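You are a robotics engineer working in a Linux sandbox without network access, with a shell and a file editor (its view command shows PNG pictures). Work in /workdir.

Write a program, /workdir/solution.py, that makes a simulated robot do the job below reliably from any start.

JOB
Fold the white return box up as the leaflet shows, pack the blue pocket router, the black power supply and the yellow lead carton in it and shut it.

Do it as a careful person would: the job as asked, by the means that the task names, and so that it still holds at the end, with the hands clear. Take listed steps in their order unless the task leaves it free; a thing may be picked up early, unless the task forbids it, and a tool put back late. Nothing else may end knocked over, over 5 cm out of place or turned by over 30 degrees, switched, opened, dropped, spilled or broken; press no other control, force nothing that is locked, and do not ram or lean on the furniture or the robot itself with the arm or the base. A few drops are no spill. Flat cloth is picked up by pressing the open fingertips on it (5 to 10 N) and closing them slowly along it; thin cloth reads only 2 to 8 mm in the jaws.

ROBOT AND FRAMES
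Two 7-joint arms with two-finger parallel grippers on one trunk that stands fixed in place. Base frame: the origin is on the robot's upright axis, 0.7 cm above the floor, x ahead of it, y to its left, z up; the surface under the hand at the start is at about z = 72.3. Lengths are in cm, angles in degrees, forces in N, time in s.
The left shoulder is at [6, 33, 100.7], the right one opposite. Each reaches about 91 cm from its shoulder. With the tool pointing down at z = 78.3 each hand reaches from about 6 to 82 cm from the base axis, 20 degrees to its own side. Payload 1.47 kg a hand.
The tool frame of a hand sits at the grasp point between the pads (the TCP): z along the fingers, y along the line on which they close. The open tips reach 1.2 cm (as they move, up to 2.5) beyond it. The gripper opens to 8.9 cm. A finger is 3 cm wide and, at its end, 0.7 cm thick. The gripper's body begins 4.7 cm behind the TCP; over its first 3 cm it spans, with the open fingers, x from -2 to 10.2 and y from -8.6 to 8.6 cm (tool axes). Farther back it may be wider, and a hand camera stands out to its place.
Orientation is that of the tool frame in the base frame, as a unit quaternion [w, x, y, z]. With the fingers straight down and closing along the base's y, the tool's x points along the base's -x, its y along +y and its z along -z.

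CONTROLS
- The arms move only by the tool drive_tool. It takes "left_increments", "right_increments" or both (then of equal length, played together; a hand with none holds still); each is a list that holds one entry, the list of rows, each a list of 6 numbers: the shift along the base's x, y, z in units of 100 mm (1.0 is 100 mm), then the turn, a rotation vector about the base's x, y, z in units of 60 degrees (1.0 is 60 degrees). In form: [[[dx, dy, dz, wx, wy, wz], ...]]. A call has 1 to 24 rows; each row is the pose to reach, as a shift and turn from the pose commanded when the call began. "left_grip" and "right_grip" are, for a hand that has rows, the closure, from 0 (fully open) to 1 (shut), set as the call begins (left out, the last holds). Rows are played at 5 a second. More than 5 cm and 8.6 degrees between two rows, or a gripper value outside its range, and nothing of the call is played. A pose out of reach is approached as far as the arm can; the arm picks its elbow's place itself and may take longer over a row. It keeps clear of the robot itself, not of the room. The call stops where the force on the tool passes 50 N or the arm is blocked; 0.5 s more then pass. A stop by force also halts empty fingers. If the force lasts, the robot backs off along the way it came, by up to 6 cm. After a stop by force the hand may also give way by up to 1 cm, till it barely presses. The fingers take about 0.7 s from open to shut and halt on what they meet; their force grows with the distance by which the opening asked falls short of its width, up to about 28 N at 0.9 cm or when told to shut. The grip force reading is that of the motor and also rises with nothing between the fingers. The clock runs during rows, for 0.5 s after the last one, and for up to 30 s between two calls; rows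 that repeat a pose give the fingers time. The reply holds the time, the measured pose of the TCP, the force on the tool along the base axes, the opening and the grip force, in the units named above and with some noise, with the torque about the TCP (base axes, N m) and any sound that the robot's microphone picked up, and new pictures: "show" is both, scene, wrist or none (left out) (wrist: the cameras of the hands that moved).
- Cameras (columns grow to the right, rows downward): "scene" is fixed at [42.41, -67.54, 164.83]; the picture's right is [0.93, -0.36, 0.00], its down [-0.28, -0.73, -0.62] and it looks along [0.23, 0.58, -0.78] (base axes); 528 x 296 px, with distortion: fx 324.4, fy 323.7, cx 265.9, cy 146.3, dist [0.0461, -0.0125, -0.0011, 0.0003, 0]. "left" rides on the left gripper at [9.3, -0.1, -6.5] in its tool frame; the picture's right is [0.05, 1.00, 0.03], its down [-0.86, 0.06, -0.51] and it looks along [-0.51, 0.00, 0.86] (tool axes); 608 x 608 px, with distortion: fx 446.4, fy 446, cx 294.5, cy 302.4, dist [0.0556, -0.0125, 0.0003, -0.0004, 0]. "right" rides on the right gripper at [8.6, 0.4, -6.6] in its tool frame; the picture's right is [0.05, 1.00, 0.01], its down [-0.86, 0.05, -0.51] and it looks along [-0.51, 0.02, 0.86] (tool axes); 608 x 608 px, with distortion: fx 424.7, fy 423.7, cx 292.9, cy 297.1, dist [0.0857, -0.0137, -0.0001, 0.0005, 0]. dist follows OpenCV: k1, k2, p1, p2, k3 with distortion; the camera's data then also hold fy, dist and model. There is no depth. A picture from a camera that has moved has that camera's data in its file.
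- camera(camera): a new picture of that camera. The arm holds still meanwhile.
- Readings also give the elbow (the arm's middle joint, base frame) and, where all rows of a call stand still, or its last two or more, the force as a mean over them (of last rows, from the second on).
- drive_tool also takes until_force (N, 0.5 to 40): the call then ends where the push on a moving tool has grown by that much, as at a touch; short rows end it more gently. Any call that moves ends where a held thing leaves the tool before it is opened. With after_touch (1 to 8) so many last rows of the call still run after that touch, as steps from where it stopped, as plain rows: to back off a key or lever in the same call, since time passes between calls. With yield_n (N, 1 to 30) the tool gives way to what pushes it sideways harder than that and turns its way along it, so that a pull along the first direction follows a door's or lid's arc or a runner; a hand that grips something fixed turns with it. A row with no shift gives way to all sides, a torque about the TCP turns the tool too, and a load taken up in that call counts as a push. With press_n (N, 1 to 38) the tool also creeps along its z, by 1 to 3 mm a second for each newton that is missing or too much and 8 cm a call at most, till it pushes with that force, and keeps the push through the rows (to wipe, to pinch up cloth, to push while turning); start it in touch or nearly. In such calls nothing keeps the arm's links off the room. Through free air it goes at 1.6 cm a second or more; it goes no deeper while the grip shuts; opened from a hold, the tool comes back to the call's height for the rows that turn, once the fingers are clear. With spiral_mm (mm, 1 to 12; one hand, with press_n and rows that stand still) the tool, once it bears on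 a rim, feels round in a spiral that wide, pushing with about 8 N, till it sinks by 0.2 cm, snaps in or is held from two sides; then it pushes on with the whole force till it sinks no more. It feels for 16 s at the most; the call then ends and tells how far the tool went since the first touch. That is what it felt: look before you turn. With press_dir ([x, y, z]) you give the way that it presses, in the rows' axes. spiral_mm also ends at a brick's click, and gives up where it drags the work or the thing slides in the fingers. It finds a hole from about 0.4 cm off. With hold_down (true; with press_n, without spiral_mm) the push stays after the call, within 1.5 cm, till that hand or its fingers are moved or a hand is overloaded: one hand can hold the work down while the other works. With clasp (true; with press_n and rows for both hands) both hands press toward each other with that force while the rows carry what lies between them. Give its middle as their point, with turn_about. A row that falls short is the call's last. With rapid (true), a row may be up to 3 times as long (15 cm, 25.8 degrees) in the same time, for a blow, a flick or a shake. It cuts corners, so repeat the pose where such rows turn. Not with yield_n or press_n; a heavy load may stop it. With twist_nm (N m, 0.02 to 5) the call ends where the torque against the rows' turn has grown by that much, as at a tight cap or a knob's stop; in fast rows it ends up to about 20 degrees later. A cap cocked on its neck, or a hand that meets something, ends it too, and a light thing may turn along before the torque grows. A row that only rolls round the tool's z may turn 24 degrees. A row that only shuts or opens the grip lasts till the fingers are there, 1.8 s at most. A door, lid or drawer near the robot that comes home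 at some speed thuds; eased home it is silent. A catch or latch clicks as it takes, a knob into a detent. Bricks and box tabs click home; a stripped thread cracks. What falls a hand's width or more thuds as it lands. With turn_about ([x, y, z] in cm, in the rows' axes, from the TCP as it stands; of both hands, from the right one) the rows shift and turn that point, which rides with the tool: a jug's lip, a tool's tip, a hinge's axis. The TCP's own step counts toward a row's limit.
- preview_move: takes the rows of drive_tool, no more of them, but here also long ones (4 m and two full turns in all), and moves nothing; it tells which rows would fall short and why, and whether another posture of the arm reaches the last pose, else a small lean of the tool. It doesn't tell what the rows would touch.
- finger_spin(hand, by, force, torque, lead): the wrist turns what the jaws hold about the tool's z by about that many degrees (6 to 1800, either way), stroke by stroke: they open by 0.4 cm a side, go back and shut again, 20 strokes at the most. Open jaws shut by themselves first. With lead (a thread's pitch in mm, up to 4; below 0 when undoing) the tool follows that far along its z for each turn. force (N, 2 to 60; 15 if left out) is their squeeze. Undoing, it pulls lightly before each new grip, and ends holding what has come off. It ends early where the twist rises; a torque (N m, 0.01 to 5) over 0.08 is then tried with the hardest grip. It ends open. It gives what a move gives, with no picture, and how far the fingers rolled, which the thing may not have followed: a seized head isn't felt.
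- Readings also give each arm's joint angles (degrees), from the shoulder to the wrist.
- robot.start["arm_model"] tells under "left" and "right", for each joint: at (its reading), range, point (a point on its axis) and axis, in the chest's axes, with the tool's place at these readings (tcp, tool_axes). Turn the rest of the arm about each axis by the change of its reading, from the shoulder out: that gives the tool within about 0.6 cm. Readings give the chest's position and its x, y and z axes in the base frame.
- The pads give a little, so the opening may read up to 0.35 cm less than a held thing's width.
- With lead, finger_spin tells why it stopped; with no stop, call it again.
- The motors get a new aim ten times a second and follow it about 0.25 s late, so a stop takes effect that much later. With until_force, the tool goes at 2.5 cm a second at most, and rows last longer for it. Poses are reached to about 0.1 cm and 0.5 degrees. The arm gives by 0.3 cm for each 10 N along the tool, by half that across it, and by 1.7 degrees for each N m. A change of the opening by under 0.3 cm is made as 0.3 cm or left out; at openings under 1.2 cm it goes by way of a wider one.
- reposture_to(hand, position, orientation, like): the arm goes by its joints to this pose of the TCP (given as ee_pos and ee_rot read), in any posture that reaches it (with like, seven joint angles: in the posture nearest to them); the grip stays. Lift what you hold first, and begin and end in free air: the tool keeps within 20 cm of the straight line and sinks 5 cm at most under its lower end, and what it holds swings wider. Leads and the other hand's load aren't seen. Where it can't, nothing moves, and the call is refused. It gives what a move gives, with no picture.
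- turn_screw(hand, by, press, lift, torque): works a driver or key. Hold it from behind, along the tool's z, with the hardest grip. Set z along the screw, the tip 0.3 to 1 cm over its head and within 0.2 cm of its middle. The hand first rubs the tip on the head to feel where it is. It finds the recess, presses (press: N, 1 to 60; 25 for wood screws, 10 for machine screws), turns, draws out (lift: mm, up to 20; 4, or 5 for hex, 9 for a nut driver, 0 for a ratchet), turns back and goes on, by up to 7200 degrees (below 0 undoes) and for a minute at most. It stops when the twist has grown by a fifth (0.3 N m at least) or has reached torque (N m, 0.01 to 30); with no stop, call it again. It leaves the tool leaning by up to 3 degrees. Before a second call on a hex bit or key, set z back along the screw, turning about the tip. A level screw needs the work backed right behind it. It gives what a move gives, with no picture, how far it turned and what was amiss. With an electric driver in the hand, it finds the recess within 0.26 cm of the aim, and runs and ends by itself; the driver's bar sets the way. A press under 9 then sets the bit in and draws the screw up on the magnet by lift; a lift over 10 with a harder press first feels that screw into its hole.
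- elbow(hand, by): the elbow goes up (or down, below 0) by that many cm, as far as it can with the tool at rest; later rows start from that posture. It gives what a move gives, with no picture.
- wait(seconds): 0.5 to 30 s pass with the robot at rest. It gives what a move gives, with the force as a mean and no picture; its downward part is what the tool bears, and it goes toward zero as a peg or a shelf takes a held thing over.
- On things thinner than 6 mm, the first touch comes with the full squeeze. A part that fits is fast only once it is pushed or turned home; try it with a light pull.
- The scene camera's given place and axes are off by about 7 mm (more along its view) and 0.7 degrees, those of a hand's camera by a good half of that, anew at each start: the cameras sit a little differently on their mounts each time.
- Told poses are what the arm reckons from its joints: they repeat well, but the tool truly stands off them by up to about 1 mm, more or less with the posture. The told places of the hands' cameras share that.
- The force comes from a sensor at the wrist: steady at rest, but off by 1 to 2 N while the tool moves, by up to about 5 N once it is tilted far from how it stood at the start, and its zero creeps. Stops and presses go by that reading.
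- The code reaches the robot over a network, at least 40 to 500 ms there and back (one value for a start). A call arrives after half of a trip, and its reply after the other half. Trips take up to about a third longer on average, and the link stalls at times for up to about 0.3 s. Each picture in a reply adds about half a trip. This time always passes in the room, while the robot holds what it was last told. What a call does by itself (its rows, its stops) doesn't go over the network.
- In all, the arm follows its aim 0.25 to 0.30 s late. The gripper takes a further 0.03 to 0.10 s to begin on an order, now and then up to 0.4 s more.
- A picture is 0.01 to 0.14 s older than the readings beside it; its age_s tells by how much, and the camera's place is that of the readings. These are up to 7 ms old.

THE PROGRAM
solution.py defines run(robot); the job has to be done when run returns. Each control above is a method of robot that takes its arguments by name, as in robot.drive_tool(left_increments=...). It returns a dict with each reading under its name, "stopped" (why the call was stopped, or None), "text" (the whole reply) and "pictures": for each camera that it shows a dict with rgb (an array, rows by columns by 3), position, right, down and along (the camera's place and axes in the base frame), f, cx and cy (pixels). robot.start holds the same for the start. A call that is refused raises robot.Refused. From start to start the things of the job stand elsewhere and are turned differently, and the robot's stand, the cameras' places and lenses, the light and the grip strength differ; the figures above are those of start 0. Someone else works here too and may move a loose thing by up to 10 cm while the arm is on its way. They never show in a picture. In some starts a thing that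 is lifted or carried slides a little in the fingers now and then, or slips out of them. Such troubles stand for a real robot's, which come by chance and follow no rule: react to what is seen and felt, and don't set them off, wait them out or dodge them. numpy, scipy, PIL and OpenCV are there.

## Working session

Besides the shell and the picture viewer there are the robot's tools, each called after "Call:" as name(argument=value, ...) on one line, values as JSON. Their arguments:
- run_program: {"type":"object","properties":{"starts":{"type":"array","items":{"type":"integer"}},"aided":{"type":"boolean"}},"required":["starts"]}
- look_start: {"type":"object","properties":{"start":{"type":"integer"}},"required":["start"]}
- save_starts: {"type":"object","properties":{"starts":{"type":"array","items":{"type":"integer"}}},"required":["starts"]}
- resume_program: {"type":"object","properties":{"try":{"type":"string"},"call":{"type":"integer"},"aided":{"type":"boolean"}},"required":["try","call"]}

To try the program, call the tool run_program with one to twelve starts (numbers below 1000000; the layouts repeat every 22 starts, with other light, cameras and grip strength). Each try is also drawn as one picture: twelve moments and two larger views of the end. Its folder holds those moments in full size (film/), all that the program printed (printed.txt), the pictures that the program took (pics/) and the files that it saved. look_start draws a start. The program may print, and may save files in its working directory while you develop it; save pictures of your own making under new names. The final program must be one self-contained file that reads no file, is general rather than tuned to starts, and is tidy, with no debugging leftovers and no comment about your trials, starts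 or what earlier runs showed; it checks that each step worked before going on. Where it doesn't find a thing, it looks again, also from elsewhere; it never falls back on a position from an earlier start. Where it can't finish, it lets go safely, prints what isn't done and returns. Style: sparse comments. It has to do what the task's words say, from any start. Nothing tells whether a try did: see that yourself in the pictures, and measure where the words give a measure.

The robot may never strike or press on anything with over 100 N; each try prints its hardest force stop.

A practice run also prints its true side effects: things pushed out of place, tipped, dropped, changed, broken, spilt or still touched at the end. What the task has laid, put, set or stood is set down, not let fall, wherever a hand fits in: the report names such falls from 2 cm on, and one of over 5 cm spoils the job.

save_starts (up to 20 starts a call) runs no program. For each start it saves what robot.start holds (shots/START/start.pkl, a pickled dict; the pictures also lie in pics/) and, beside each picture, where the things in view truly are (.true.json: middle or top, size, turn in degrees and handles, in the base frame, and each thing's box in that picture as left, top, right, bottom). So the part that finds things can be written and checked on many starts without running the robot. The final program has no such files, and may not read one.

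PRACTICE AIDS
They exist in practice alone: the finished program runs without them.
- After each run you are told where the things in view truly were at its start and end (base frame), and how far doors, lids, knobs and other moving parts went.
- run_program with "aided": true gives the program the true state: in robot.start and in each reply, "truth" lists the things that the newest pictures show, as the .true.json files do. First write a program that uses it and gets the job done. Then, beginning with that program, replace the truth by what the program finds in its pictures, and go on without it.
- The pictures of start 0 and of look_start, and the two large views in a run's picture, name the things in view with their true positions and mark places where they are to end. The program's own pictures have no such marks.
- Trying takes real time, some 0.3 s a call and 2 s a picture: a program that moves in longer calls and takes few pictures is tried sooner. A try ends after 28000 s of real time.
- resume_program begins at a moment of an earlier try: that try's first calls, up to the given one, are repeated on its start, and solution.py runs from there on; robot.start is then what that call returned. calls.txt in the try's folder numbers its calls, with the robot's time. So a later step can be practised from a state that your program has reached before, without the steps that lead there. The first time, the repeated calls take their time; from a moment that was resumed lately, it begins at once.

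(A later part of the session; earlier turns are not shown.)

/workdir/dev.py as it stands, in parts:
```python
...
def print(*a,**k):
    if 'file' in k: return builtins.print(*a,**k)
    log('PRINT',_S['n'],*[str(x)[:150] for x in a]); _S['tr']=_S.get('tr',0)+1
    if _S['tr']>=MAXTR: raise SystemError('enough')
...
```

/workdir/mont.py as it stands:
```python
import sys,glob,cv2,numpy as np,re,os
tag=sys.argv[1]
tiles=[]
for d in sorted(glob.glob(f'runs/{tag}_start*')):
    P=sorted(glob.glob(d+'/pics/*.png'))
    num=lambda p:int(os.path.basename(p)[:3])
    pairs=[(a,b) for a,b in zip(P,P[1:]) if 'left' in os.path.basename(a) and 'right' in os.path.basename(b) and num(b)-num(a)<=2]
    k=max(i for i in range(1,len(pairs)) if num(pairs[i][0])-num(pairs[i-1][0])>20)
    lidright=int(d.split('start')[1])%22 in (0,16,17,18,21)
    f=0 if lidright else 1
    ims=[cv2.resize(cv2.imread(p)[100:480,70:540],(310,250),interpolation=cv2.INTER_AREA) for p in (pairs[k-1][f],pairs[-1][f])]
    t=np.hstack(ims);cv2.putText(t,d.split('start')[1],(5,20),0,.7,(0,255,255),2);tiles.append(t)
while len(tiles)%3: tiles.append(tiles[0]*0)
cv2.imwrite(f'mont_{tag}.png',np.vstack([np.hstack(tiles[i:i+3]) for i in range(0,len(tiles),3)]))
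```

Call:
run_program(starts=[1033,1034,1035,1036,1037,1038,1039,1040,1041,1042,1043])

```text
start 1033: the program ran to its end; ended at 1102 s after 507 calls; force stops 0; side effects: none; picture: runs/098_start1033/film.png
truly, at the start (base frame, cm): white return box middle [65.7, -5.4, 73.9], turned 148.0 degrees; blue pocket router middle [56.4, 20.9, 74.9], turned -37.0 degrees; white return box inside top [65.6, -5.5, 74.0], turned 148.0 degrees; black power supply middle [58.5, -46.9, 74.8], turned 116.0 degrees; yellow lead carton middle [74.2, -29.5, 74.9], turned 160.0 degrees; white return box lid flap middle [49.7, -30.9, 73.9], turned to 0.0 degrees (shut 90.0, open 0.0); white return box right side middle [55.1, 1.3, 73.9], turned to 0.0 degrees (shut 90.0, open 0.0); white return box right lid wing middle [44.9, -16.9, 73.9], turned to 0.0 degrees (shut 90.0, open 0.0); white return box right front ear middle [60.8, 10.4, 73.9], turned to -0.0 degrees (shut 90.0, open 0.0); white return box lid middle [54.8, -22.8, 73.9], turned to 0.0 degrees (shut 90.0, open 0.0); white return box right back ear middle [49.5, -7.6, 73.9], turned to 0.0 degrees (shut 90.0, open 0.0); white return box left lid wing middle [64.4, -29.1, 73.9], turned to 0.0 degrees (shut 90.0, open 0.0); white return box back wall middle [60.1, -14.3, 73.9], turned to -0.0 degrees (shut 90.0, open 0.0); white return box front wall middle [71.3, 3.6, 73.9], turned to -0.0 degrees (shut 90.0, open 0.0); white return box wall top middle [72.7, 5.8, 73.9], turned to -0.0 degrees (shut 90.0, open 0.0); white return box inner wall middle [74.1, 8.1, 73.9], turned to 0.0 degrees (shut 90.0, open 0.0)
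truly, at the end (base frame, cm): white return box wall top middle [50.6, 17.0, 78.6], turned to 90.1 degrees (shut 90.0, open 0.0); white return box front wall middle [50.6, 17.3, 76.3], turned to 89.4 degrees (shut 90.0, open 0.0); white return box inner wall middle [50.6, 16.6, 76.3], turned to 89.1 degrees (shut 90.0, open 0.0); white return box lid flap middle [50.6, 16.1, 76.0], turned to 84.7 degrees (shut 90.0, open 0.0); white return box lid middle [50.7, 8.4, 78.3], turned to 95.0 degrees (shut 90.0, open 0.0); white return box left lid wing middle [60.3, 8.8, 76.5], turned to 94.1 degrees (shut 90.0, open 0.0); white return box right lid wing middle [41.2, 8.5, 76.5], turned to 95.0 degrees (shut 90.0, open 0.0); white return box left side middle [60.9, 9.3, 76.3], turned to 89.8 degrees (shut 90.0, open 0.0); white return box right side middle [40.6, 8.9, 76.3], turned to 89.9 degrees (shut 90.0, open 0.0); white return box back wall middle [50.9, 0.9, 76.3], turned to 87.5 degrees (shut 90.0, open 0.0)
truly, parts that move: white return box lid flap turns from 90 (shut) to 0 (open) degrees: 0 at the start, 0 to 123.3 on the way, 84.7 at the end; white return box right side turns from 90 (shut) to 0 (open) degrees: 0 at the start, 0 to 149 on the way, 89.9 at the end; white return box right lid wing turns from 90 (shut) to 0 (open) degrees: 0 at the start, 0 to 171.5 on the way, 95 at the end; white return box right front ear turns from 90 (shut) to 0 (open) degrees: -0 at the start, -38.7 to 157.5 on the way, 89.6 at the end; white return box lid turns from 90 (shut) to 0 (open) degrees: 0 at the start, -0.8 to 95 on the way, 95 at the end; white return box right back ear turns from 90 (shut) to 0 (open) degrees: 0 at the start, -38.7 to 156.4 on the way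, 89.4 at the end; white return box left lid wing turns from 90 (shut) to 0 (open) degrees: 0 at the start, 0 to 171 on the way, 94.1 at the end; white return box back wall turns from 90 (shut) to 0 (open) degrees: -0 at the start, -0 to 90.5 on the way, 87.5 at the end

start 1034: the program ran to its end; ended at 1103 s after 532 calls; force stops 0; side effects: none; picture: runs/098_start1034/film.png
truly, at the start (base frame, cm): white return box middle [63.9, -1.4, 72.5], turned 174.0 degrees; blue pocket router middle [82.5, -45.6, 73.4], turned 157.0 degrees; white return box inside top [63.8, -1.5, 72.6], turned 174.0 degrees; black power supply middle [54.5, -35.6, 73.6], turned 69.0 degrees; yellow lead carton middle [57.2, 31.9, 73.5], turned 151.0 degrees; white return box lid flap middle [60.9, -31.3, 72.5], turned to 0.0 degrees (shut 90.0, open 0.0); white return box right lid wing middle [50.4, -21.0, 72.5], turned to 0.0 degrees (shut 90.0, open 0.0); white return box lid middle [61.9, -21.8, 72.5], turned to 0.0 degrees (shut 90.0, open 0.0); white return box right front ear middle [52.5, 10.5, 72.5], turned to -0.0 degrees (shut 90.0, open 0.0); white return box right back ear middle [50.4, -10.6, 72.5], turned to 0.0 degrees (shut 90.0, open 0.0); white return box right side middle [51.4, -0.1, 72.5], turned to 0.0 degrees (shut 90.0, open 0.0); white return box left lid wing middle [73.3, -23.2, 72.5], turned to 0.0 degrees (shut 90.0, open 0.0); white return box back wall middle [62.8, -11.8, 72.5], turned to -0.0 degrees (shut 90.0, open 0.0); white return box wall top middle [65.2, 11.8, 72.5], turned to -0.0 degrees (shut 90.0, open 0.0); white return box front wall middle [64.9, 9.1, 72.5], turned to -0.0 degrees (shut 90.0, open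 0.0); white return box inner wall middle [65.4, 14.4, 72.5], turned to 0.0 degrees (shut 90.0, open 0.0)
truly, at the end (base frame, cm): white return box wall top middle [59.6, 17.0, 77.2], turned to 90.4 degrees (shut 90.0, open 0.0); white return box front wall middle [59.6, 17.3, 74.8], turned to 89.4 degrees (shut 90.0, open 0.0); white return box inner wall middle [59.5, 16.6, 74.9], turned to 88.7 degrees (shut 90.0, open 0.0); white return box lid flap middle [59.5, 16.2, 74.6], turned to 84.7 degrees (shut 90.0, open 0.0); white return box lid middle [59.1, 8.5, 76.8], turned to 95.0 degrees (shut 90.0, open 0.0); white return box left lid wing middle [68.7, 8.1, 75.0], turned to 93.5 degrees (shut 90.0, open 0.0); white return box left side middle [69.3, 8.6, 74.8], turned to 89.8 degrees (shut 90.0, open 0.0); white return box right lid wing middle [49.5, 9.2, 75.0], turned to 93.3 degrees (shut 90.0, open 0.0); white return box right side middle [49.0, 9.7, 74.8], turned to 89.9 degrees (shut 90.0, open 0.0); white return box back wall middle [58.6, 0.9, 74.8], turned to 87.5 degrees (shut 90.0, open 0.0)
truly, parts that move: white return box lid flap turns from 90 (shut) to 0 (open) degrees: 0 at the start, 0 to 122.2 on the way, 84.7 at the end; white return box right lid wing turns from 90 (shut) to 0 (open) degrees: 0 at the start, 0 to 170.6 on the way, 93.3 at the end; white return box lid turns from 90 (shut) to 0 (open) degrees: 0 at the start, -0.8 to 95 on the way, 95 at the end; white return box right front ear turns from 90 (shut) to 0 (open) degrees: -0 at the start, -35 to 157.4 on the way, 89.6 at the end; white return box right back ear turns from 90 (shut) to 0 (open) degrees: 0 at the start, -35 to 156.2 on the way, 89.4 at the end; white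 return box right side turns from 90 (shut) to 0 (open) degrees: 0 at the start, 0 to 148.2 on the way, 89.9 at the end; white return box left lid wing turns from 90 (shut) to 0 (open) degrees: 0 at the start, 0 to 170.5 on the way, 93.5 at the end; white return box back wall turns from 90 (shut) to 0 (open) degrees: -0 at the start, -0 to 90.5 on the way, 87.5 at the end

start 1035: the program ran to its end; ended at 1032 s after 510 calls; force stops 0; side effects: none; picture: runs/098_start1035/film.png
truly, at the start (base frame, cm): white return box middle [61.2, -6.2, 73.7], turned -10.0 degrees; blue pocket router middle [58.2, -45.2, 74.5], turned -144.0 degrees; white return box inside top [61.2, -6.0, 73.8], turned -10.0 degrees; black power supply middle [50.4, 25.9, 74.6], turned 162.0 degrees; yellow lead carton middle [63.7, -30.7, 74.6], turned -171.0 degrees; white return box left back ear middle [50.7, 6.3, 73.7], turned to 0.0 degrees (shut 90.0, open 0.0); white return box inner wall middle [58.5, -21.8, 73.7], turned to 0.0 degrees (shut 90.0, open 0.0); white return box left front ear middle [47.0, -14.6, 73.7], turned to -0.0 degrees (shut 90.0, open 0.0); white return box left lid wing middle [53.4, 16.3, 73.7], turned to 0.0 degrees (shut 90.0, open 0.0); white return box wall top middle [58.9, -19.2, 73.7], turned to -0.0 degrees (shut 90.0, open 0.0); white return box front wall middle [59.4, -16.6, 73.7], turned to -0.0 degrees (shut 90.0, open 0.0); white return box left side middle [48.9, -4.0, 73.7], turned to 0.0 degrees (shut 90.0, open 0.0); white return box back wall middle [63.0, 4.2, 73.7], turned to -0.0 degrees (shut 90.0, open 0.0); white return box lid middle [64.7, 14.0, 73.7], turned to 0.0 degrees (shut 90.0, open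 0.0); white return box right front ear middle [71.7, -18.9, 73.7], turned to -0.0 degrees (shut 90.0, open 0.0); white return box lid flap middle [66.3, 23.5, 73.7], turned to 0.0 degrees (shut 90.0, open 0.0)
truly, at the end (base frame, cm): white return box middle [51.3, -9.0, 73.7], turned -1.0 degrees; white return box wall top middle [51.1, -16.8, 78.4], turned to 90.8 degrees (shut 90.0, open 0.0); white return box front wall middle [51.1, -17.2, 76.0], turned to 89.4 degrees (shut 90.0, open 0.0); white return box inner wall middle [51.1, -16.5, 76.0], turned to 88.4 degrees (shut 90.0, open 0.0); white return box lid flap middle [51.1, -16.0, 75.8], turned to 84.7 degrees (shut 90.0, open 0.0); white return box lid middle [51.3, -8.3, 78.0], turned to 94.9 degrees (shut 90.0, open 0.0); white return box right lid wing middle [60.9, -8.7, 76.2], turned to 93.5 degrees (shut 90.0, open 0.0); white return box left lid wing middle [41.7, -8.3, 76.2], turned to 92.6 degrees (shut 90.0, open 0.0); white return box right side middle [61.4, -9.2, 76.0], turned to 89.8 degrees (shut 90.0, open 0.0); white return box left side middle [41.1, -8.8, 76.0], turned to 89.9 degrees (shut 90.0, open 0.0); white return box back wall middle [51.4, -0.7, 76.0], turned to 87.5 degrees (shut 90.0, open 0.0); box leaflet middle [90.3, -15.9, 86.8], turned -98.0 degrees
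truly, parts that move: white return box left back ear turns from 90 (shut) to 0 (open) degrees: 0 at the start, -41.4 to 156.8 on the way, 89.4 at the end; white return box inner wall turns from 90 (shut) to 0 (open) degrees: 0 at the start, 0 to 108.4 on the way, 88.4 at the end; white return box left front ear turns from 90 (shut) to 0 (open) degrees: -0 at the start, -41.5 to 158.2 on the way, 89.6 at the end; white return box left lid wing turns from 90 (shut) to 0 (open) degrees: 0 at the start, 0 to 168.9 on the way, 92.6 at the end; white return box wall top turns from 90 (shut) to 0 (open) degrees: -0 at the start, -0.1 to 98.1 on the way, 90.8 at the end; white return box front wall turns from 90 (shut) to 0 (open) degrees: -0 at the start, -0 to 90.6 on the way, 89.4 at the end; white return box left side turns from 90 (shut) to 0 (open) degrees: 0 at the start, 0 to 149.7 on the way, 89.9 at the end; white return box back wall turns from 90 (shut) to 0 (open) degrees: -0 at the start, -0 to 90.5 on the way, 87.5 at the end

start 1036: the program ran to its end; ended at 1095 s after 559 calls; force stops 0; side effects: none; picture: runs/098_start1036/film.png
truly, at the start (base frame, cm): white return box middle [58.9, -15.7, 73.9], turned 30.0 degrees; blue pocket router middle [62.4, 25.1, 74.9], turned 30.0 degrees; white return box inside top [58.8, -15.5, 74.0], turned 30.0 degrees; black power supply middle [70.1, -54.4, 74.9], turned -107.0 degrees; yellow lead carton middle [56.9, -41.6, 74.8], turned -106.0 degrees; white return box lid flap middle [44.0, 10.5, 73.9], turned to 0.0 degrees (shut 90.0, open 0.0); white return box lid middle [48.7, 2.2, 73.9], turned to 0.0 degrees (shut 90.0, open 0.0); white return box right lid wing middle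 [58.6, 8.1, 73.9], turned to 0.0 degrees (shut 90.0, open 0.0); white return box left lid wing middle [38.6, -3.3, 73.9], turned to 0.0 degrees (shut 90.0, open 0.0); white return box back wall middle [53.7, -6.5, 73.9], turned to -0.0 degrees (shut 90.0, open 0.0); white return box left front ear middle [53.3, -31.2, 73.9], turned to -0.0 degrees (shut 90.0, open 0.0); white return box left side middle [48.0, -21.9, 73.9], turned to 0.0 degrees (shut 90.0, open 0.0); white return box right back ear middle [64.5, -0.4, 73.9], turned to 0.0 degrees (shut 90.0, open 0.0); white return box left back ear middle [42.8, -12.8, 73.9], turned to 0.0 degrees (shut 90.0, open 0.0); white return box front wall middle [64.1, -24.8, 73.9], turned to -0.0 degrees (shut 90.0, open 0.0); white return box wall top middle [65.4, -27.2, 73.9], turned to -0.0 degrees (shut 90.0, open 0.0)
truly, at the end (base frame, cm): white return box middle [56.3, -7.3, 73.9], turned -7.0 degrees; white return box wall top middle [55.4, -15.1, 78.6], turned to 91.5 degrees (shut 90.0, open 0.0); white return box front wall middle [55.4, -15.4, 76.3], turned to 89.4 degrees (shut 90.0, open 0.0); white return box inner wall middle [55.5, -14.7, 76.3], turned to 87.7 degrees (shut 90.0, open 0.0); white return box lid flap middle [55.5, -14.3, 76.0], turned to 84.6 degrees (shut 90.0, open 0.0); white return box lid middle [56.4, -6.6, 78.3], turned to 95.0 degrees (shut 90.0, open 0.0); white return box right lid wing middle [66.0, -8.0, 76.5], turned to 91.9 degrees (shut 90.0, open 0.0); white return box left lid wing middle [46.8, -5.7, 76.4], turned to 91.0 degrees (shut 90.0, open 0.0); white return box right side middle [66.4, -8.5, 76.3], turned to 90.2 degrees (shut 90.0, open 0.0); white return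 box left side middle [46.3, -6.1, 76.3], turned to 90.3 degrees (shut 90.0, open 0.0); white return box back wall middle [57.3, 0.9, 76.3], turned to 87.5 degrees (shut 90.0, open 0.0); box leaflet middle [93.9, -10.7, 87.0], turned -85.0 degrees
truly, parts that move: white return box lid flap turns from 90 (shut) to 0 (open) degrees: 0 at the start, 0 to 122.3 on the way, 84.6 at the end; white return box lid turns from 90 (shut) to 0 (open) degrees: 0 at the start, -0.8 to 95 on the way, 95 at the end; white return box right lid wing turns from 90 (shut) to 0 (open) degrees: 0 at the start, 0 to 172 on the way, 91.9 at the end; white return box left lid wing turns from 90 (shut) to 0 (open) degrees: 0 at the start, 0 to 168.7 on the way, 91 at the end; white return box back wall turns from 90 (shut) to 0 (open) degrees: -0 at the start, -0 to 90.6 on the way, 87.5 at the end; white return box left front ear turns from 90 (shut) to 0 (open) degrees: -0 at the start, -40.4 to 158.2 on the way, 89.6 at the end; white return box left side turns from 90 (shut) to 0 (open) degrees: 0 at the start, 0 to 149.4 on the way, 90.3 at the end; white return box right back ear turns from 90 (shut) to 0 (open) degrees: 0 at the start, -27.9 to 157.2 on the way, 89.4 at the end
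Trouble: stopped in row 5 (right hand): the held thing left the tool; the commanded pose is now the measured one
Trouble: stopped in row 12 (left hand): the held thing left the tool; the commanded pose is now the measured one
Trouble: the lid jams

start 1037: the program ran to its end; ended at 937 s after 473 calls; force stops 0; side effects: none; picture: runs/098_start1037/film.png
truly, at the start (base frame, cm): white return box middle [62.9, -12.5, 73.0], turned 8.0 degrees; blue pocket router middle [71.6, 35.0, 73.9], turned -134.0 degrees; white return box inside top [62.9, -12.3, 73.1], turned 8.0 degrees; black power supply middle [59.9, -48.6, 73.9], turned 55.0 degrees; yellow lead carton middle [61.0, -36.1, 73.9], turned -91.0 degrees; white return box left lid wing middle [48.5, 6.5, 73.0], turned to 0.0 degrees (shut 90.0, open 0.0); white return box left front ear middle [52.1, -24.9, 73.0], turned to -0.0 degrees (shut 90.0, open 0.0); white return box lid flap middle [58.5, 17.3, 73.0], turned to 0.0 degrees (shut 90.0, open 0.0); white return box lid middle [59.9, 7.8, 73.0], turned to 0.0 degrees (shut 90.0, open 0.0); white return box left back ear middle [49.0, -3.9, 73.0], turned to 0.0 degrees (shut 90.0, open 0.0); white return box back wall middle [61.4, -2.1, 73.0], turned to -0.0 degrees (shut 90.0, open 0.0); white return box inner wall middle [65.2, -28.2, 73.0], turned to 0.0 degrees (shut 90.0, open 0.0); white return box wall top middle [64.8, -25.5, 73.0], turned to -0.0 degrees (shut 90.0, open 0.0); white return box front wall middle [64.4, -22.9, 73.0], turned to -0.0 degrees (shut 90.0, open 0.0); white return box left side middle [50.5, -14.3, 73.0], turned to 0.0 degrees (shut 90.0, open 0.0); white return box right lid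 wing middle [71.3, 9.8, 73.0], turned to 0.0 degrees (shut 90.0, open 0.0)
truly, at the end (base frame, cm): white return box middle [55.8, -7.2, 73.0], turned -4.0 degrees; white return box wall top middle [55.3, -15.0, 77.7], turned to 89.8 degrees (shut 90.0, open 0.0); white return box front wall middle [55.3, -15.3, 75.3], turned to 89.4 degrees (shut 90.0, open 0.0); white return box inner wall middle [55.3, -14.6, 75.4], turned to 89.3 degrees (shut 90.0, open 0.0); white return box lid flap middle [55.3, -14.2, 75.1], turned to 84.7 degrees (shut 90.0, open 0.0); white return box lid middle [55.8, -6.5, 77.3], turned to 95.0 degrees (shut 90.0, open 0.0); white return box left lid wing middle [46.2, -6.1, 75.5], turned to 92.2 degrees (shut 90.0, open 0.0); white return box right lid wing middle [65.5, -7.3, 75.5], turned to 91.5 degrees (shut 90.0, open 0.0); white return box left side middle [45.7, -6.5, 75.3], turned to 89.8 degrees (shut 90.0, open 0.0); white return box right side middle [65.9, -7.8, 75.3], turned to 89.8 degrees (shut 90.0, open 0.0); white return box back wall middle [56.3, 1.1, 75.3], turned to 87.5 degrees (shut 90.0, open 0.0)
truly, parts that move: white return box left lid wing turns from 90 (shut) to 0 (open) degrees: 0 at the start, 0 to 168.5 on the way, 92.2 at the end; white return box left front ear turns from 90 (shut) to 0 (open) degrees: -0 at the start, -33.9 to 157.3 on the way, 89.6 at the end; white return box lid flap turns from 90 (shut) to 0 (open) degrees: 0 at the start, 0 to 123.2 on the way, 84.7 at the end; white return box lid turns from 90 (shut) to 0 (open) degrees: 0 at the start, -0.8 to 95 on the way, 95 at the end; white return box left back ear turns from 90 (shut) to 0 (open) degrees: 0 at the start,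 -33.8 to 155.8 on the way, 89.4 at the end; white return box back wall turns from 90 (shut) to 0 (open) degrees: -0 at the start, -0 to 90.5 on the way, 87.5 at the end; white return box inner wall turns from 90 (shut) to 0 (open) degrees: 0 at the start, 0 to 108.4 on the way, 89.3 at the end; white return box wall top turns from 90 (shut) to 0 (open) degrees: -0 at the start, -0.1 to 98.1 on the way, 89.8 at the end

start 1038: the program ran to its end; ended at 1032 s after 489 calls; force stops 0; side effects: none; picture: runs/098_start1038/film.png
truly, at the start (base frame, cm): white return box middle [64.5, -1.5, 74.1], turned 9.0 degrees; blue pocket router middle [62.8, 47.0, 75.1], turned 37.0 degrees; white return box inside top [64.5, -1.3, 74.3], turned 9.0 degrees; black power supply middle [61.4, -43.0, 75.2], turned 133.0 degrees; yellow lead carton middle [55.4, -27.2, 75.1], turned -90.0 degrees; white return box left lid wing middle [49.9, 17.4, 74.1], turned to 0.0 degrees (shut 90.0, open 0.0); white return box left back ear middle [50.6, 7.0, 74.1], turned to 0.0 degrees (shut 90.0, open 0.0); white return box left front ear middle [53.8, -14.0, 74.1], turned to -0.0 degrees (shut 90.0, open 0.0); white return box lid middle [61.4, 18.8, 74.1], turned to 0.0 degrees (shut 90.0, open 0.0); white return box lid flap middle [59.9, 28.3, 74.1], turned to 0.0 degrees (shut 90.0, open 0.0); white return box left side middle [52.2, -3.4, 74.1], turned to 0.0 degrees (shut 90.0, open 0.0); white return box back wall middle [62.9, 8.9, 74.1], turned to -0.0 degrees (shut 90.0, open 0.0); white return box wall top middle [66.6, -14.5, 74.1], turned to -0.0 degrees (shut 90.0, open 0.0); white return box inner wall middle [67.0, -17.1, 74.1], turned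 to 0.0 degrees (shut 90.0, open 0.0); white return box front wall middle [66.1, -11.9, 74.1], turned to -0.0 degrees (shut 90.0, open 0.0); white return box right lid wing middle [72.7, 20.9, 74.1], turned to 0.0 degrees (shut 90.0, open 0.0)
truly, at the end (base frame, cm): white return box middle [51.8, -9.2, 74.1], turned -3.0 degrees; white return box inside top [51.8, -9.0, 74.3], turned -3.0 degrees; white return box wall top middle [51.4, -17.0, 78.8], turned to 91.1 degrees (shut 90.0, open 0.0); white return box front wall middle [51.3, -17.3, 76.5], turned to 89.4 degrees (shut 90.0, open 0.0); white return box inner wall middle [51.4, -16.6, 76.5], turned to 88.1 degrees (shut 90.0, open 0.0); white return box lid flap middle [51.4, -16.2, 76.3], turned to 84.7 degrees (shut 90.0, open 0.0); white return box lid middle [51.9, -8.5, 78.5], turned to 95.0 degrees (shut 90.0, open 0.0); white return box left lid wing middle [42.2, -8.1, 76.7], turned to 92.7 degrees (shut 90.0, open 0.0); white return box right lid wing middle [61.4, -9.2, 76.7], turned to 94.0 degrees (shut 90.0, open 0.0); white return box left side middle [41.7, -8.6, 76.5], turned to 89.9 degrees (shut 90.0, open 0.0); white return box right side middle [62.0, -9.7, 76.5], turned to 89.8 degrees (shut 90.0, open 0.0); white return box back wall middle [52.3, -0.9, 76.5], turned to 87.5 degrees (shut 90.0, open 0.0)
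truly, parts that move: white return box left lid wing turns from 90 (shut) to 0 (open) degrees: 0 at the start, 0 to 169 on the way, 92.7 at the end; white return box left back ear turns from 90 (shut) to 0 (open) degrees: 0 at the start, -39.2 to 157.5 on the way, 89.4 at the end; white return box left front ear turns from 90 (shut) to 0 (open) degrees: -0 at the start, -39.2 to 159.7 on the way, 89.6 at the end; white return box lid turns from 90 (shut) to 0 (open) degrees: 0 at the start, -0.7 to 95 on the way, 95 at the end; white return box lid flap turns from 90 (shut) to 0 (open) degrees: 0 at the start, 0 to 122.6 on the way, 84.7 at the end; white return box left side turns from 90 (shut) to 0 (open) degrees: 0 at the start, 0 to 149.1 on the way, 89.9 at the end; white return box back wall turns from 90 (shut) to 0 (open) degrees: -0 at the start, -0 to 90.5 on the way, 87.5 at the end; white return box wall top turns from 90 (shut) to 0 (open) degrees: -0 at the start, -0.1 to 98.1 on the way, 91.1 at the end

start 1039: the program ran to its end; ended at 1289 s after 527 calls; force stops 0; side effects: none; picture: runs/098_start1039/film.png
truly, at the start (base frame, cm): white return box middle [60.6, -0.2, 72.9], turned 15.0 degrees; blue pocket router middle [75.2, -21.0, 73.9], turned 146.0 degrees; white return box inside top [60.5, -0.1, 73.1], turned 15.0 degrees; black power supply middle [58.8, 43.6, 73.9], turned -97.0 degrees; yellow lead carton middle [66.1, -34.6, 73.8], turned -149.0 degrees; white return box left lid wing middle [44.0, 16.9, 72.9], turned to 0.0 degrees (shut 90.0, open 0.0); white return box left back ear middle [45.8, 6.6, 72.9], turned to 0.0 degrees (shut 90.0, open 0.0); white return box lid middle [55.2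, 19.6, 72.9], turned to -0.0 degrees (shut 90.0, open 0.0); white return box back wall middle [57.8, 9.9, 72.9], turned to -0.0 degrees (shut 90.0, open 0.0); white return box left front ear middle [51.3, -13.9, 72.9], turned to -0.0 degrees (shut 90.0, open 0.0); white return box lid flap middle [52.7, 28.8, 72.9], turned to 0.0 degrees (shut 90.0, open 0.0); white return box left side middle [48.5, -3.5, 72.9], turned to 0.0 degrees (shut 90.0, open 0.0); white return box right lid wing middle [66.2, 22.9, 72.9], turned to 0.0 degrees (shut 90.0, open 0.0); white return box inner wall middle [64.7, -15.5, 72.9], turned to -0.0 degrees (shut 90.0, open 0.0); white return box wall top middle [64.0, -13.0, 72.9], turned to -0.0 degrees (shut 90.0, open 0.0); white return box front wall middle [63.3, -10.4, 72.9], turned to -0.0 degrees (shut 90.0, open 0.0)
truly, at the end (base frame, cm): white return box middle [59.9, -8.9, 72.9], turned 3.0 degrees; white return box wall top middle [60.3, -16.7, 77.6], turned to 90.6 degrees (shut 90.0, open 0.0); white return box front wall middle [60.4, -17.0, 75.3], turned to 89.4 degrees (shut 90.0, open 0.0); white return box inner wall middle [60.3, -16.3, 75.3], turned to 88.5 degrees (shut 90.0, open 0.0); white return box lid flap middle [60.3, -15.9, 75.0], turned to 84.7 degrees (shut 90.0, open 0.0); white return box lid middle [59.8, -8.2, 77.3], turned to 95.0 degrees (shut 90.0, open 0.0); white return box right lid wing middle [69.4, -7.8, 75.5], turned to 95.3 degrees (shut 90.0, open 0.0); white return box right side middle [70.0, -8.2, 75.3], turned to 89.8 degrees (shut 90.0, open 0.0); white return box left lid wing middle [50.3, -9.0, 75.5], turned to 95.5 degrees (shut 90.0, open 0.0); white return box left side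 middle [49.7, -9.5, 75.3], turned to 89.8 degrees (shut 90.0, open 0.0); white return box back wall middle [59.4, -0.6, 75.3], turned to 87.5 degrees (shut 90.0, open 0.0)
truly, parts that move: white return box left lid wing turns from 90 (shut) to 0 (open) degrees: 0 at the start, 0 to 170.7 on the way, 95.5 at the end; white return box left back ear turns from 90 (shut) to 0 (open) degrees: 0 at the start, -27.9 to 156.6 on the way, 89.4 at the end; white return box lid turns from 90 (shut) to 0 (open) degrees: -0 at the start, -0.7 to 95 on the way, 95 at the end; white return box back wall turns from 90 (shut) to 0 (open) degrees: -0 at the start, -0 to 90.5 on the way, 87.5 at the end; white return box left front ear turns from 90 (shut) to 0 (open) degrees: -0 at the start, -28 to 158.2 on the way, 89.6 at the end; white return box lid flap turns from 90 (shut) to 0 (open) degrees: 0 at the start, 0 to 125.4 on the way, 84.7 at the end; white return box left side turns from 90 (shut) to 0 (open) degrees: 0 at the start, 0 to 146.7 on the way, 89.8 at the end; white return box right lid wing turns from 90 (shut) to 0 (open) degrees: 0 at the start, 0 to 171.2 on the way, 95.3 at the end

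start 1040: the program ran to its end; ended at 959 s after 487 calls; force stops 0; side effects: none; picture: runs/098_start1040/film.png
truly, at the start (base frame, cm): white return box middle [58.2, -16.5, 72.4], turned 2.0 degrees; blue pocket router middle [55.6, -46.1, 73.5], turned -112.0 degrees; white return box inside top [58.2, -16.3, 72.6], turned 2.0 degrees; black power supply middle [45.5, -46.4, 73.5], turned 20.0 degrees; yellow lead carton middle [67.8, 24.7, 73.4], turned 102.0 degrees; white return box lid middle [57.5, 4.0, 72.4], turned to 0.0 degrees (shut 90.0, open 0.0); white return box left lid wing middle [46.0, 3.9, 72.4], turned to 0.0 degrees (shut 90.0, open 0.0); white return box back wall middle [57.8, -6.0, 72.4], turned to -0.0 degrees (shut 90.0, open 0.0); white return box left back ear middle [45.3, -6.5, 72.4], turned to 0.0 degrees (shut 90.0, open 0.0); white return box lid flap middle [57.1, 13.6, 72.4], turned to 0.0 degrees (shut 90.0, open 0.0); white return box right lid wing middle [69.0, 4.8, 72.4], turned to 0.0 degrees (shut 90.0, open 0.0); white return box left front ear middle [46.1, -27.7, 72.4], turned to -0.0 degrees (shut 90.0, open 0.0); white return box inner wall middle [58.8, -32.3, 72.4], turned to 0.0 degrees (shut 90.0, open 0.0); white return box wall top middle [58.7, -29.7, 72.4], turned to -0.0 degrees (shut 90.0, open 0.0); white return box right back ear middle [70.3, -5.6, 72.4], turned to 0.0 degrees (shut 90.0, open 0.0); white return box left side middle [45.7, -16.9, 72.4], turned to 0.0 degrees (shut 90.0, open 0.0)
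truly, at the end (base frame, cm): white return box wall top middle [49.6, -17.1, 77.1], turned to 90.2 degrees (shut 90.0, open 0.0); white return box front wall middle [49.5, -17.4, 74.8], turned to 89.4 degrees (shut 90.0, open 0.0); white return box inner wall middle [49.6, -16.7, 74.8], turned to 88.9 degrees (shut 90.0, open 0.0); white return box lid flap middle [49.6, -16.2, 74.5], turned to 84.7 degrees (shut 90.0, open 0.0); white return box lid middle [50.4, -8.5, 76.8], turned to 95.0 degrees (shut 90.0, open 0.0); white return box right lid wing middle [59.9, -9.7, 75.0], turned to 93.3 degrees (shut 90.0, open 0.0); white return box left lid wing middle [40.8, -7.8, 75.0], turned to 93.2 degrees (shut 90.0, open 0.0); white return box right side middle [60.4, -10.2, 74.8], turned to 89.8 degrees (shut 90.0, open 0.0); white return box left side middle [40.2, -8.3, 74.8], turned to 89.9 degrees (shut 90.0, open 0.0); white return box back wall middle [51.1, -1.0, 74.8], turned to 87.5 degrees (shut 90.0, open 0.0)
truly, parts that move: white return box lid turns from 90 (shut) to 0 (open) degrees: 0 at the start, -0.8 to 95 on the way, 95 at the end; white return box left lid wing turns from 90 (shut) to 0 (open) degrees: 0 at the start, 0 to 169.9 on the way, 93.2 at the end; white return box back wall turns from 90 (shut) to 0 (open) degrees: -0 at the start, -0 to 90.5 on the way, 87.5 at the end; white return box left back ear turns from 90 (shut) to 0 (open) degrees: 0 at the start, -36 to 157.3 on the way, 89.4 at the end; white return box lid flap turns from 90 (shut) to 0 (open) degrees: 0 at the start, 0 to 121.7 on the way, 84.7 at the end; white return box right lid wing turns from 90 (shut) to 0 (open) degrees: 0 at the start, 0 to 170.9 on the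 way, 93.3 at the end; white return box left front ear turns from 90 (shut) to 0 (open) degrees: -0 at the start, -36 to 158.1 on the way, 89.6 at the end; white return box inner wall turns from 90 (shut) to 0 (open) degrees: 0 at the start, 0 to 108.3 on the way, 88.9 at the end

start 1041: the program ran to its end; ended at 1052 s after 483 calls; force stops 0; side effects: none; picture: runs/098_start1041/film.png
truly, at the start (base frame, cm): white return box middle [55.1, -11.3, 72.9], turned 3.0 degrees; blue pocket router middle [51.0, -36.8, 73.8], turned 72.0 degrees; white return box inside top [55.1, -11.1, 73.1], turned 3.0 degrees; black power supply middle [58.2, 32.3, 73.9], turned -36.0 degrees; yellow lead carton middle [66.0, -35.7, 73.9], turned 14.0 degrees; white return box left front ear middle [43.2, -22.7, 72.9], turned to -0.0 degrees (shut 90.0, open 0.0); white return box inner wall middle [55.9, -27.1, 72.9], turned to 0.0 degrees (shut 90.0, open 0.0); white return box wall top middle [55.8, -24.5, 72.9], turned to -0.0 degrees (shut 90.0, open 0.0); white return box front wall middle [55.7, -21.8, 72.9], turned to -0.0 degrees (shut 90.0, open 0.0); white return box left side middle [42.6, -12.0, 72.9], turned to 0.0 degrees (shut 90.0, open 0.0); white return box left lid wing middle [42.6, 8.9, 72.9], turned to 0.0 degrees (shut 90.0, open 0.0); white return box lid middle [54.1, 9.2, 72.9], turned to 0.0 degrees (shut 90.0, open 0.0); white return box lid flap middle [53.6, 18.7, 72.9], turned to 0.0 degrees (shut 90.0, open 0.0); white return box left back ear middle [42.1, -1.5, 72.9], turned to 0.0 degrees (shut 90.0, open 0.0); white return box back wall middle [54.6, -0.8, 72.9], turned to -0.0 degrees (shut 90.0, open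 0.0); white return box right front ear middle [68.2, -21.4, 72.9], turned to -0.0 degrees (shut 90.0, open 0.0)
truly, at the end (base frame, cm): white return box middle [51.3, -9.4, 72.9], turned 1.0 degrees; white return box wall top middle [51.5, -17.2, 77.7], turned to 90.1 degrees (shut 90.0, open 0.0); white return box front wall middle [51.5, -17.5, 75.3], turned to 89.4 degrees (shut 90.0, open 0.0); white return box inner wall middle [51.5, -16.8, 75.3], turned to 89.1 degrees (shut 90.0, open 0.0); white return box lid flap middle [51.5, -16.4, 75.1], turned to 84.7 degrees (shut 90.0, open 0.0); white return box lid middle [51.3, -8.6, 77.3], turned to 95.0 degrees (shut 90.0, open 0.0); white return box left lid wing middle [41.7, -9.1, 75.5], turned to 93.1 degrees (shut 90.0, open 0.0); white return box right lid wing middle [60.9, -8.6, 75.5], turned to 92.9 degrees (shut 90.0, open 0.0); white return box left side middle [41.2, -9.6, 75.3], turned to 89.8 degrees (shut 90.0, open 0.0); white return box right side middle [61.5, -9.1, 75.3], turned to 89.8 degrees (shut 90.0, open 0.0); white return box back wall middle [51.1, -1.1, 75.3], turned to 87.5 degrees (shut 90.0, open 0.0); box leaflet middle [87.7, -11.9, 86.1], turned -84.0 degrees
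truly, parts that move: white return box left front ear turns from 90 (shut) to 0 (open) degrees: -0 at the start, -33.3 to 158.7 on the way, 89.6 at the end; white return box inner wall turns from 90 (shut) to 0 (open) degrees: 0 at the start, 0 to 108.4 on the way, 89.1 at the end; white return box wall top turns from 90 (shut) to 0 (open) degrees: -0 at the start, -0 to 98.1 on the way, 90.1 at the end; white return box front wall turns from 90 (shut) to 0 (open) degrees: -0 at the start, -0 to 90.5 on the way, 89.4 at the end; white return box left side turns from 90 (shut) to 0 (open) degrees: 0 at the start, 0 to 147.8 on the way, 89.8 at the end; white return box left lid wing turns from 90 (shut) to 0 (open) degrees: 0 at the start, 0 to 169.3 on the way, 93.1 at the end; white return box lid turns from 90 (shut) to 0 (open) degrees: 0 at the start, -0.8 to 95 on the way, 95 at the end; white return box lid flap turns from 90 (shut) to 0 (open) degrees: 0 at the start, 0 to 121.7 on the way, 84.7 at the end

start 1042: the program ran to its end; ended at 1219 s after 502 calls; force stops 0; side effects: none; picture: runs/098_start1042/film.png
truly, at the start (base frame, cm): white return box middle [60.7, -4.9, 73.5], turned 49.0 degrees; blue pocket router middle [49.4, -42.2, 74.4], turned -20.0 degrees; white return box inside top [60.5, -4.8, 73.7], turned 49.0 degrees; black power supply middle [74.1, -37.7, 74.5], turned 156.0 degrees; yellow lead carton middle [53.2, 37.0, 74.5], turned -23.0 degrees; white return box lid middle [45.1, 8.5, 73.5], turned to -0.0 degrees (shut 90.0, open 0.0); white return box lid flap middle [37.9, 14.7, 73.5], turned to 0.0 degrees (shut 90.0, open 0.0); white return box right lid wing middle [52.4, 17.4, 73.5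], turned to 0.0 degrees (shut 90.0, open 0.0); white return box back wall middle [52.7, 1.9, 73.5], turned to -0.0 degrees (shut 90.0, open 0.0); white return box left lid wing middle [37.4, -0.1, 73.5], turned to 0.0 degrees (shut 90.0, open 0.0); white return box right back ear middle [60.9, 11.4, 73.5], turned to 0.0 degrees (shut 90.0, open 0.0); white return box left back ear middle [44.6, -7.6, 73.5], turned to 0.0 degrees (shut 90.0, open 0.0); white return box right side middle [68.8, 4.6, 73.5], turned to 0.0 degrees (shut 90.0, open 0.0); white return box left side middle [52.5, -14.4, 73.5], turned to 0.0 degrees (shut 90.0, open 0.0); white return box left front ear middle [60.6, -21.4, 73.5], turned to -0.0 degrees (shut 90.0, open 0.0); white return box front wall middle [68.6, -11.8, 73.5], turned to -0.0 degrees (shut 90.0, open 0.0)
truly, at the end (base frame, cm): white return box wall top middle [51.7, -17.0, 78.2], turned to 90.3 degrees (shut 90.0, open 0.0); white return box front wall middle [51.7, -17.4, 75.9], turned to 89.4 degrees (shut 90.0, open 0.0); white return box lid flap middle [51.7, -16.2, 75.6], turned to 84.7 degrees (shut 90.0, open 0.0); white return box lid middle [51.7, -8.5, 77.9], turned to 95.0 degrees (shut 90.0, open 0.0); white return box right lid wing middle [61.2, -8.6, 76.1], turned to 94.9 degrees (shut 90.0, open 0.0); white return box left lid wing middle [42.1, -8.8, 76.1], turned to 93.4 degrees (shut 90.0, open 0.0); white return box right side middle [61.8, -9.1, 75.9], turned to 89.8 degrees (shut 90.0, open 0.0); white return box left side middle [41.5, -9.3, 75.9], turned to 89.9 degrees (shut 90.0, open 0.0); white return box back wall middle [51.6, -0.9, 75.9], turned to 87.5 degrees (shut 90.0, open 0.0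)
truly, parts that move: white return box lid turns from 90 (shut) to 0 (open) degrees: -0 at the start, -0.7 to 95 on the way, 95 at the end; white return box lid flap turns from 90 (shut) to 0 (open) degrees: 0 at the start, 0 to 120.5 on the way, 84.7 at the end; white return box right lid wing turns from 90 (shut) to 0 (open) degrees: 0 at the start, 0 to 170.3 on the way, 94.9 at the end; white return box back wall turns from 90 (shut) to 0 (open) degrees: -0 at the start, -0 to 90.5 on the way, 87.5 at the end; white return box left lid wing turns from 90 (shut) to 0 (open) degrees: 0 at the start, 0 to 167.2 on the way, 93.4 at the end; white return box right back ear turns from 90 (shut) to 0 (open) degrees: 0 at the start, -27.9 to 154.4 on the way, 89.4 at the end; white return box left back ear turns from 90 (shut) to 0 (open) degrees: 0 at the start, -36.7 to 157.5 on the way, 89.4 at the end; white return box right side turns from 90 (shut) to 0 (open) degrees: 0 at the start, 0 to 146.5 on the way, 89.8 at the end

start 1043: the program ran to its end; ended at 1054 s after 528 calls; force stops 0; side effects: none; picture: runs/098_start1043/film.png
truly, at the start (base frame, cm): white return box middle [54.3, -19.3, 73.4], turned 3.0 degrees; blue pocket router middle [72.1, -45.6, 74.4], turned 119.0 degrees; white return box inside top [54.3, -19.1, 73.5], turned 3.0 degrees; black power supply middle [55.4, 20.2, 74.4], turned 118.0 degrees; yellow lead carton middle [74.2, -36.3, 74.3], turned 85.0 degrees; white return box left side middle [41.8, -20.0, 73.4], turned to 0.0 degrees (shut 90.0, open 0.0); white return box left front ear middle [42.5, -30.8, 73.4], turned to -0.0 degrees (shut 90.0, open 0.0); white return box left lid wing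 middle [41.6, 0.8, 73.4], turned to 0.0 degrees (shut 90.0, open 0.0); white return box lid middle [53.1, 1.2, 73.4], turned to 0.0 degrees (shut 90.0, open 0.0); white return box lid flap middle [52.6, 10.7, 73.4], turned to 0.0 degrees (shut 90.0, open 0.0); white return box left back ear middle [41.2, -9.6, 73.4], turned to 0.0 degrees (shut 90.0, open 0.0); white return box back wall middle [53.7, -8.8, 73.4], turned to -0.0 degrees (shut 90.0, open 0.0); white return box right lid wing middle [64.6, 2.2, 73.4], turned to 0.0 degrees (shut 90.0, open 0.0); white return box front wall middle [54.9, -29.8, 73.4], turned to -0.0 degrees (shut 90.0, open 0.0); white return box wall top middle [55.1, -32.5, 73.4], turned to -0.0 degrees (shut 90.0, open 0.0); white return box right back ear middle [66.2, -8.1, 73.4], turned to 0.0 degrees (shut 90.0, open 0.0)
truly, at the end (base frame, cm): white return box middle [52.2, -9.0, 73.4], turned -1.0 degrees; white return box wall top middle [52.1, -16.9, 78.1], turned to 90.0 degrees (shut 90.0, open 0.0); white return box front wall middle [52.1, -17.2, 75.7], turned to 89.4 degrees (shut 90.0, open 0.0); white return box inner wall middle [52.1, -16.5, 75.8], turned to 89.1 degrees (shut 90.0, open 0.0); white return box lid flap middle [52.1, -16.0, 75.5], turned to 84.7 degrees (shut 90.0, open 0.0); white return box lid middle [52.2, -8.3, 77.7], turned to 95.0 degrees (shut 90.0, open 0.0); white return box right lid wing middle [61.8, -8.7, 75.9], turned to 92.5 degrees (shut 90.0, open 0.0); white return box left lid wing middle [42.6, -8.4, 75.9], turned to 92.4 degrees (shut 90.0, open 0.0); white return box right side middle [62.3, -9.1, 75.7], turned to 89.8 degrees (shut 90.0, open 0.0); white return box left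 side middle [42.0, -8.9, 75.7], turned to 89.9 degrees (shut 90.0, open 0.0); white return box back wall middle [52.3, -0.8, 75.7], turned to 87.5 degrees (shut 90.0, open 0.0); box leaflet middle [89.4, -9.9, 86.5], turned -93.0 degrees
truly, parts that move: white return box left side turns from 90 (shut) to 0 (open) degrees: 0 at the start, 0 to 148.8 on the way, 89.9 at the end; white return box left front ear turns from 90 (shut) to 0 (open) degrees: -0 at the start, -37.8 to 157.1 on the way, 89.6 at the end; white return box left lid wing turns from 90 (shut) to 0 (open) degrees: 0 at the start, 0 to 168.8 on the way, 92.4 at the end; white return box lid turns from 90 (shut) to 0 (open) degrees: 0 at the start, -0.8 to 95 on the way, 95 at the end; white return box lid flap turns from 90 (shut) to 0 (open) degrees: 0 at the start, 0 to 121.2 on the way, 84.7 at the end; white return box left back ear turns from 90 (shut) to 0 (open) degrees: 0 at the start, -37.8 to 157.7 on the way, 89.4 at the end; white return box back wall turns from 90 (shut) to 0 (open) degrees: -0 at the start, -0 to 90.5 on the way, 87.5 at the end; white return box right lid wing turns from 90 (shut) to 0 (open) degrees: 0 at the start, 0 to 169.5 on the way, 92.5 at the end
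Trouble: stopped in row 5 (left hand): the held thing left the tool; the commanded pose is now the measured one
```

```bash
cd /workdir; python3 mont.py 098 && python3 -c "
import cv2; im=cv2.imread('mont_098.png'); print(im.shape)
k=1300/im.shape[1]; cv2.imwrite('mont_098s.png',cv2.resize(im,None,fx=k,fy=k,interpolation=cv2.INTER_AREA))"
```

```text
(1000, 1860, 3)
```

View /workdir/mont_098s.png

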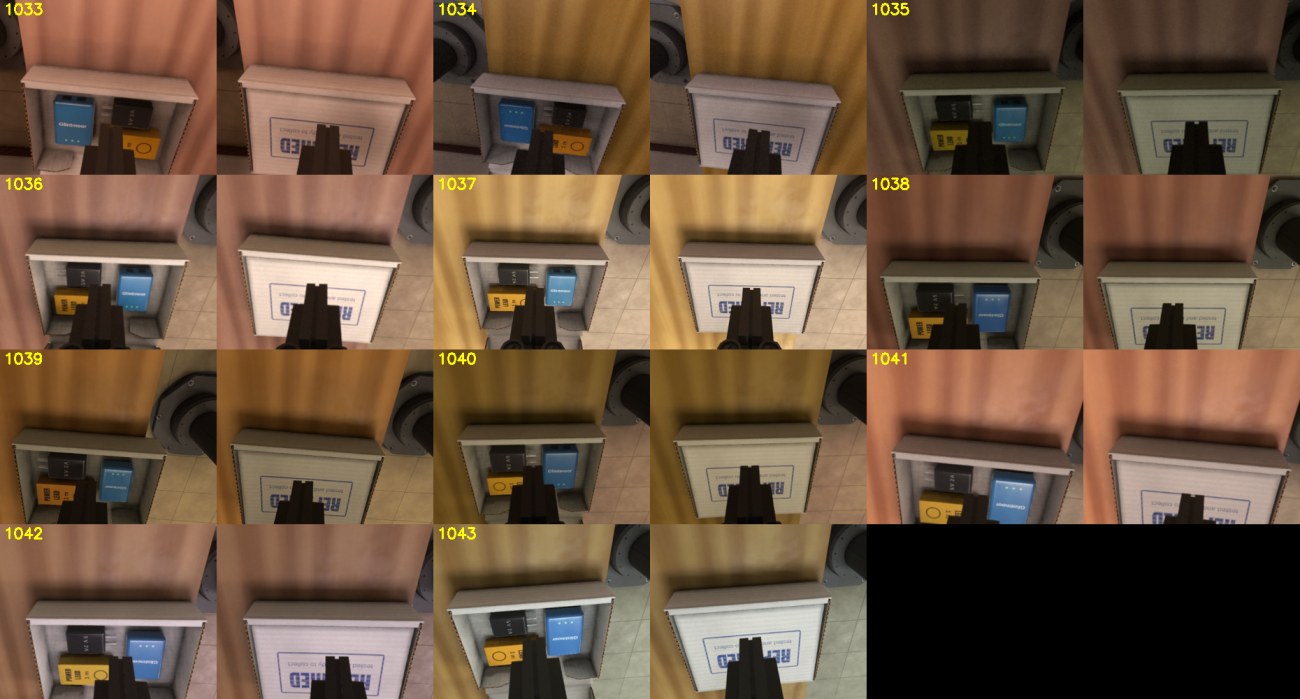

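```bash
cd /workdir; cmp solution.py solution_098.py && echo same
```

```text
same
```

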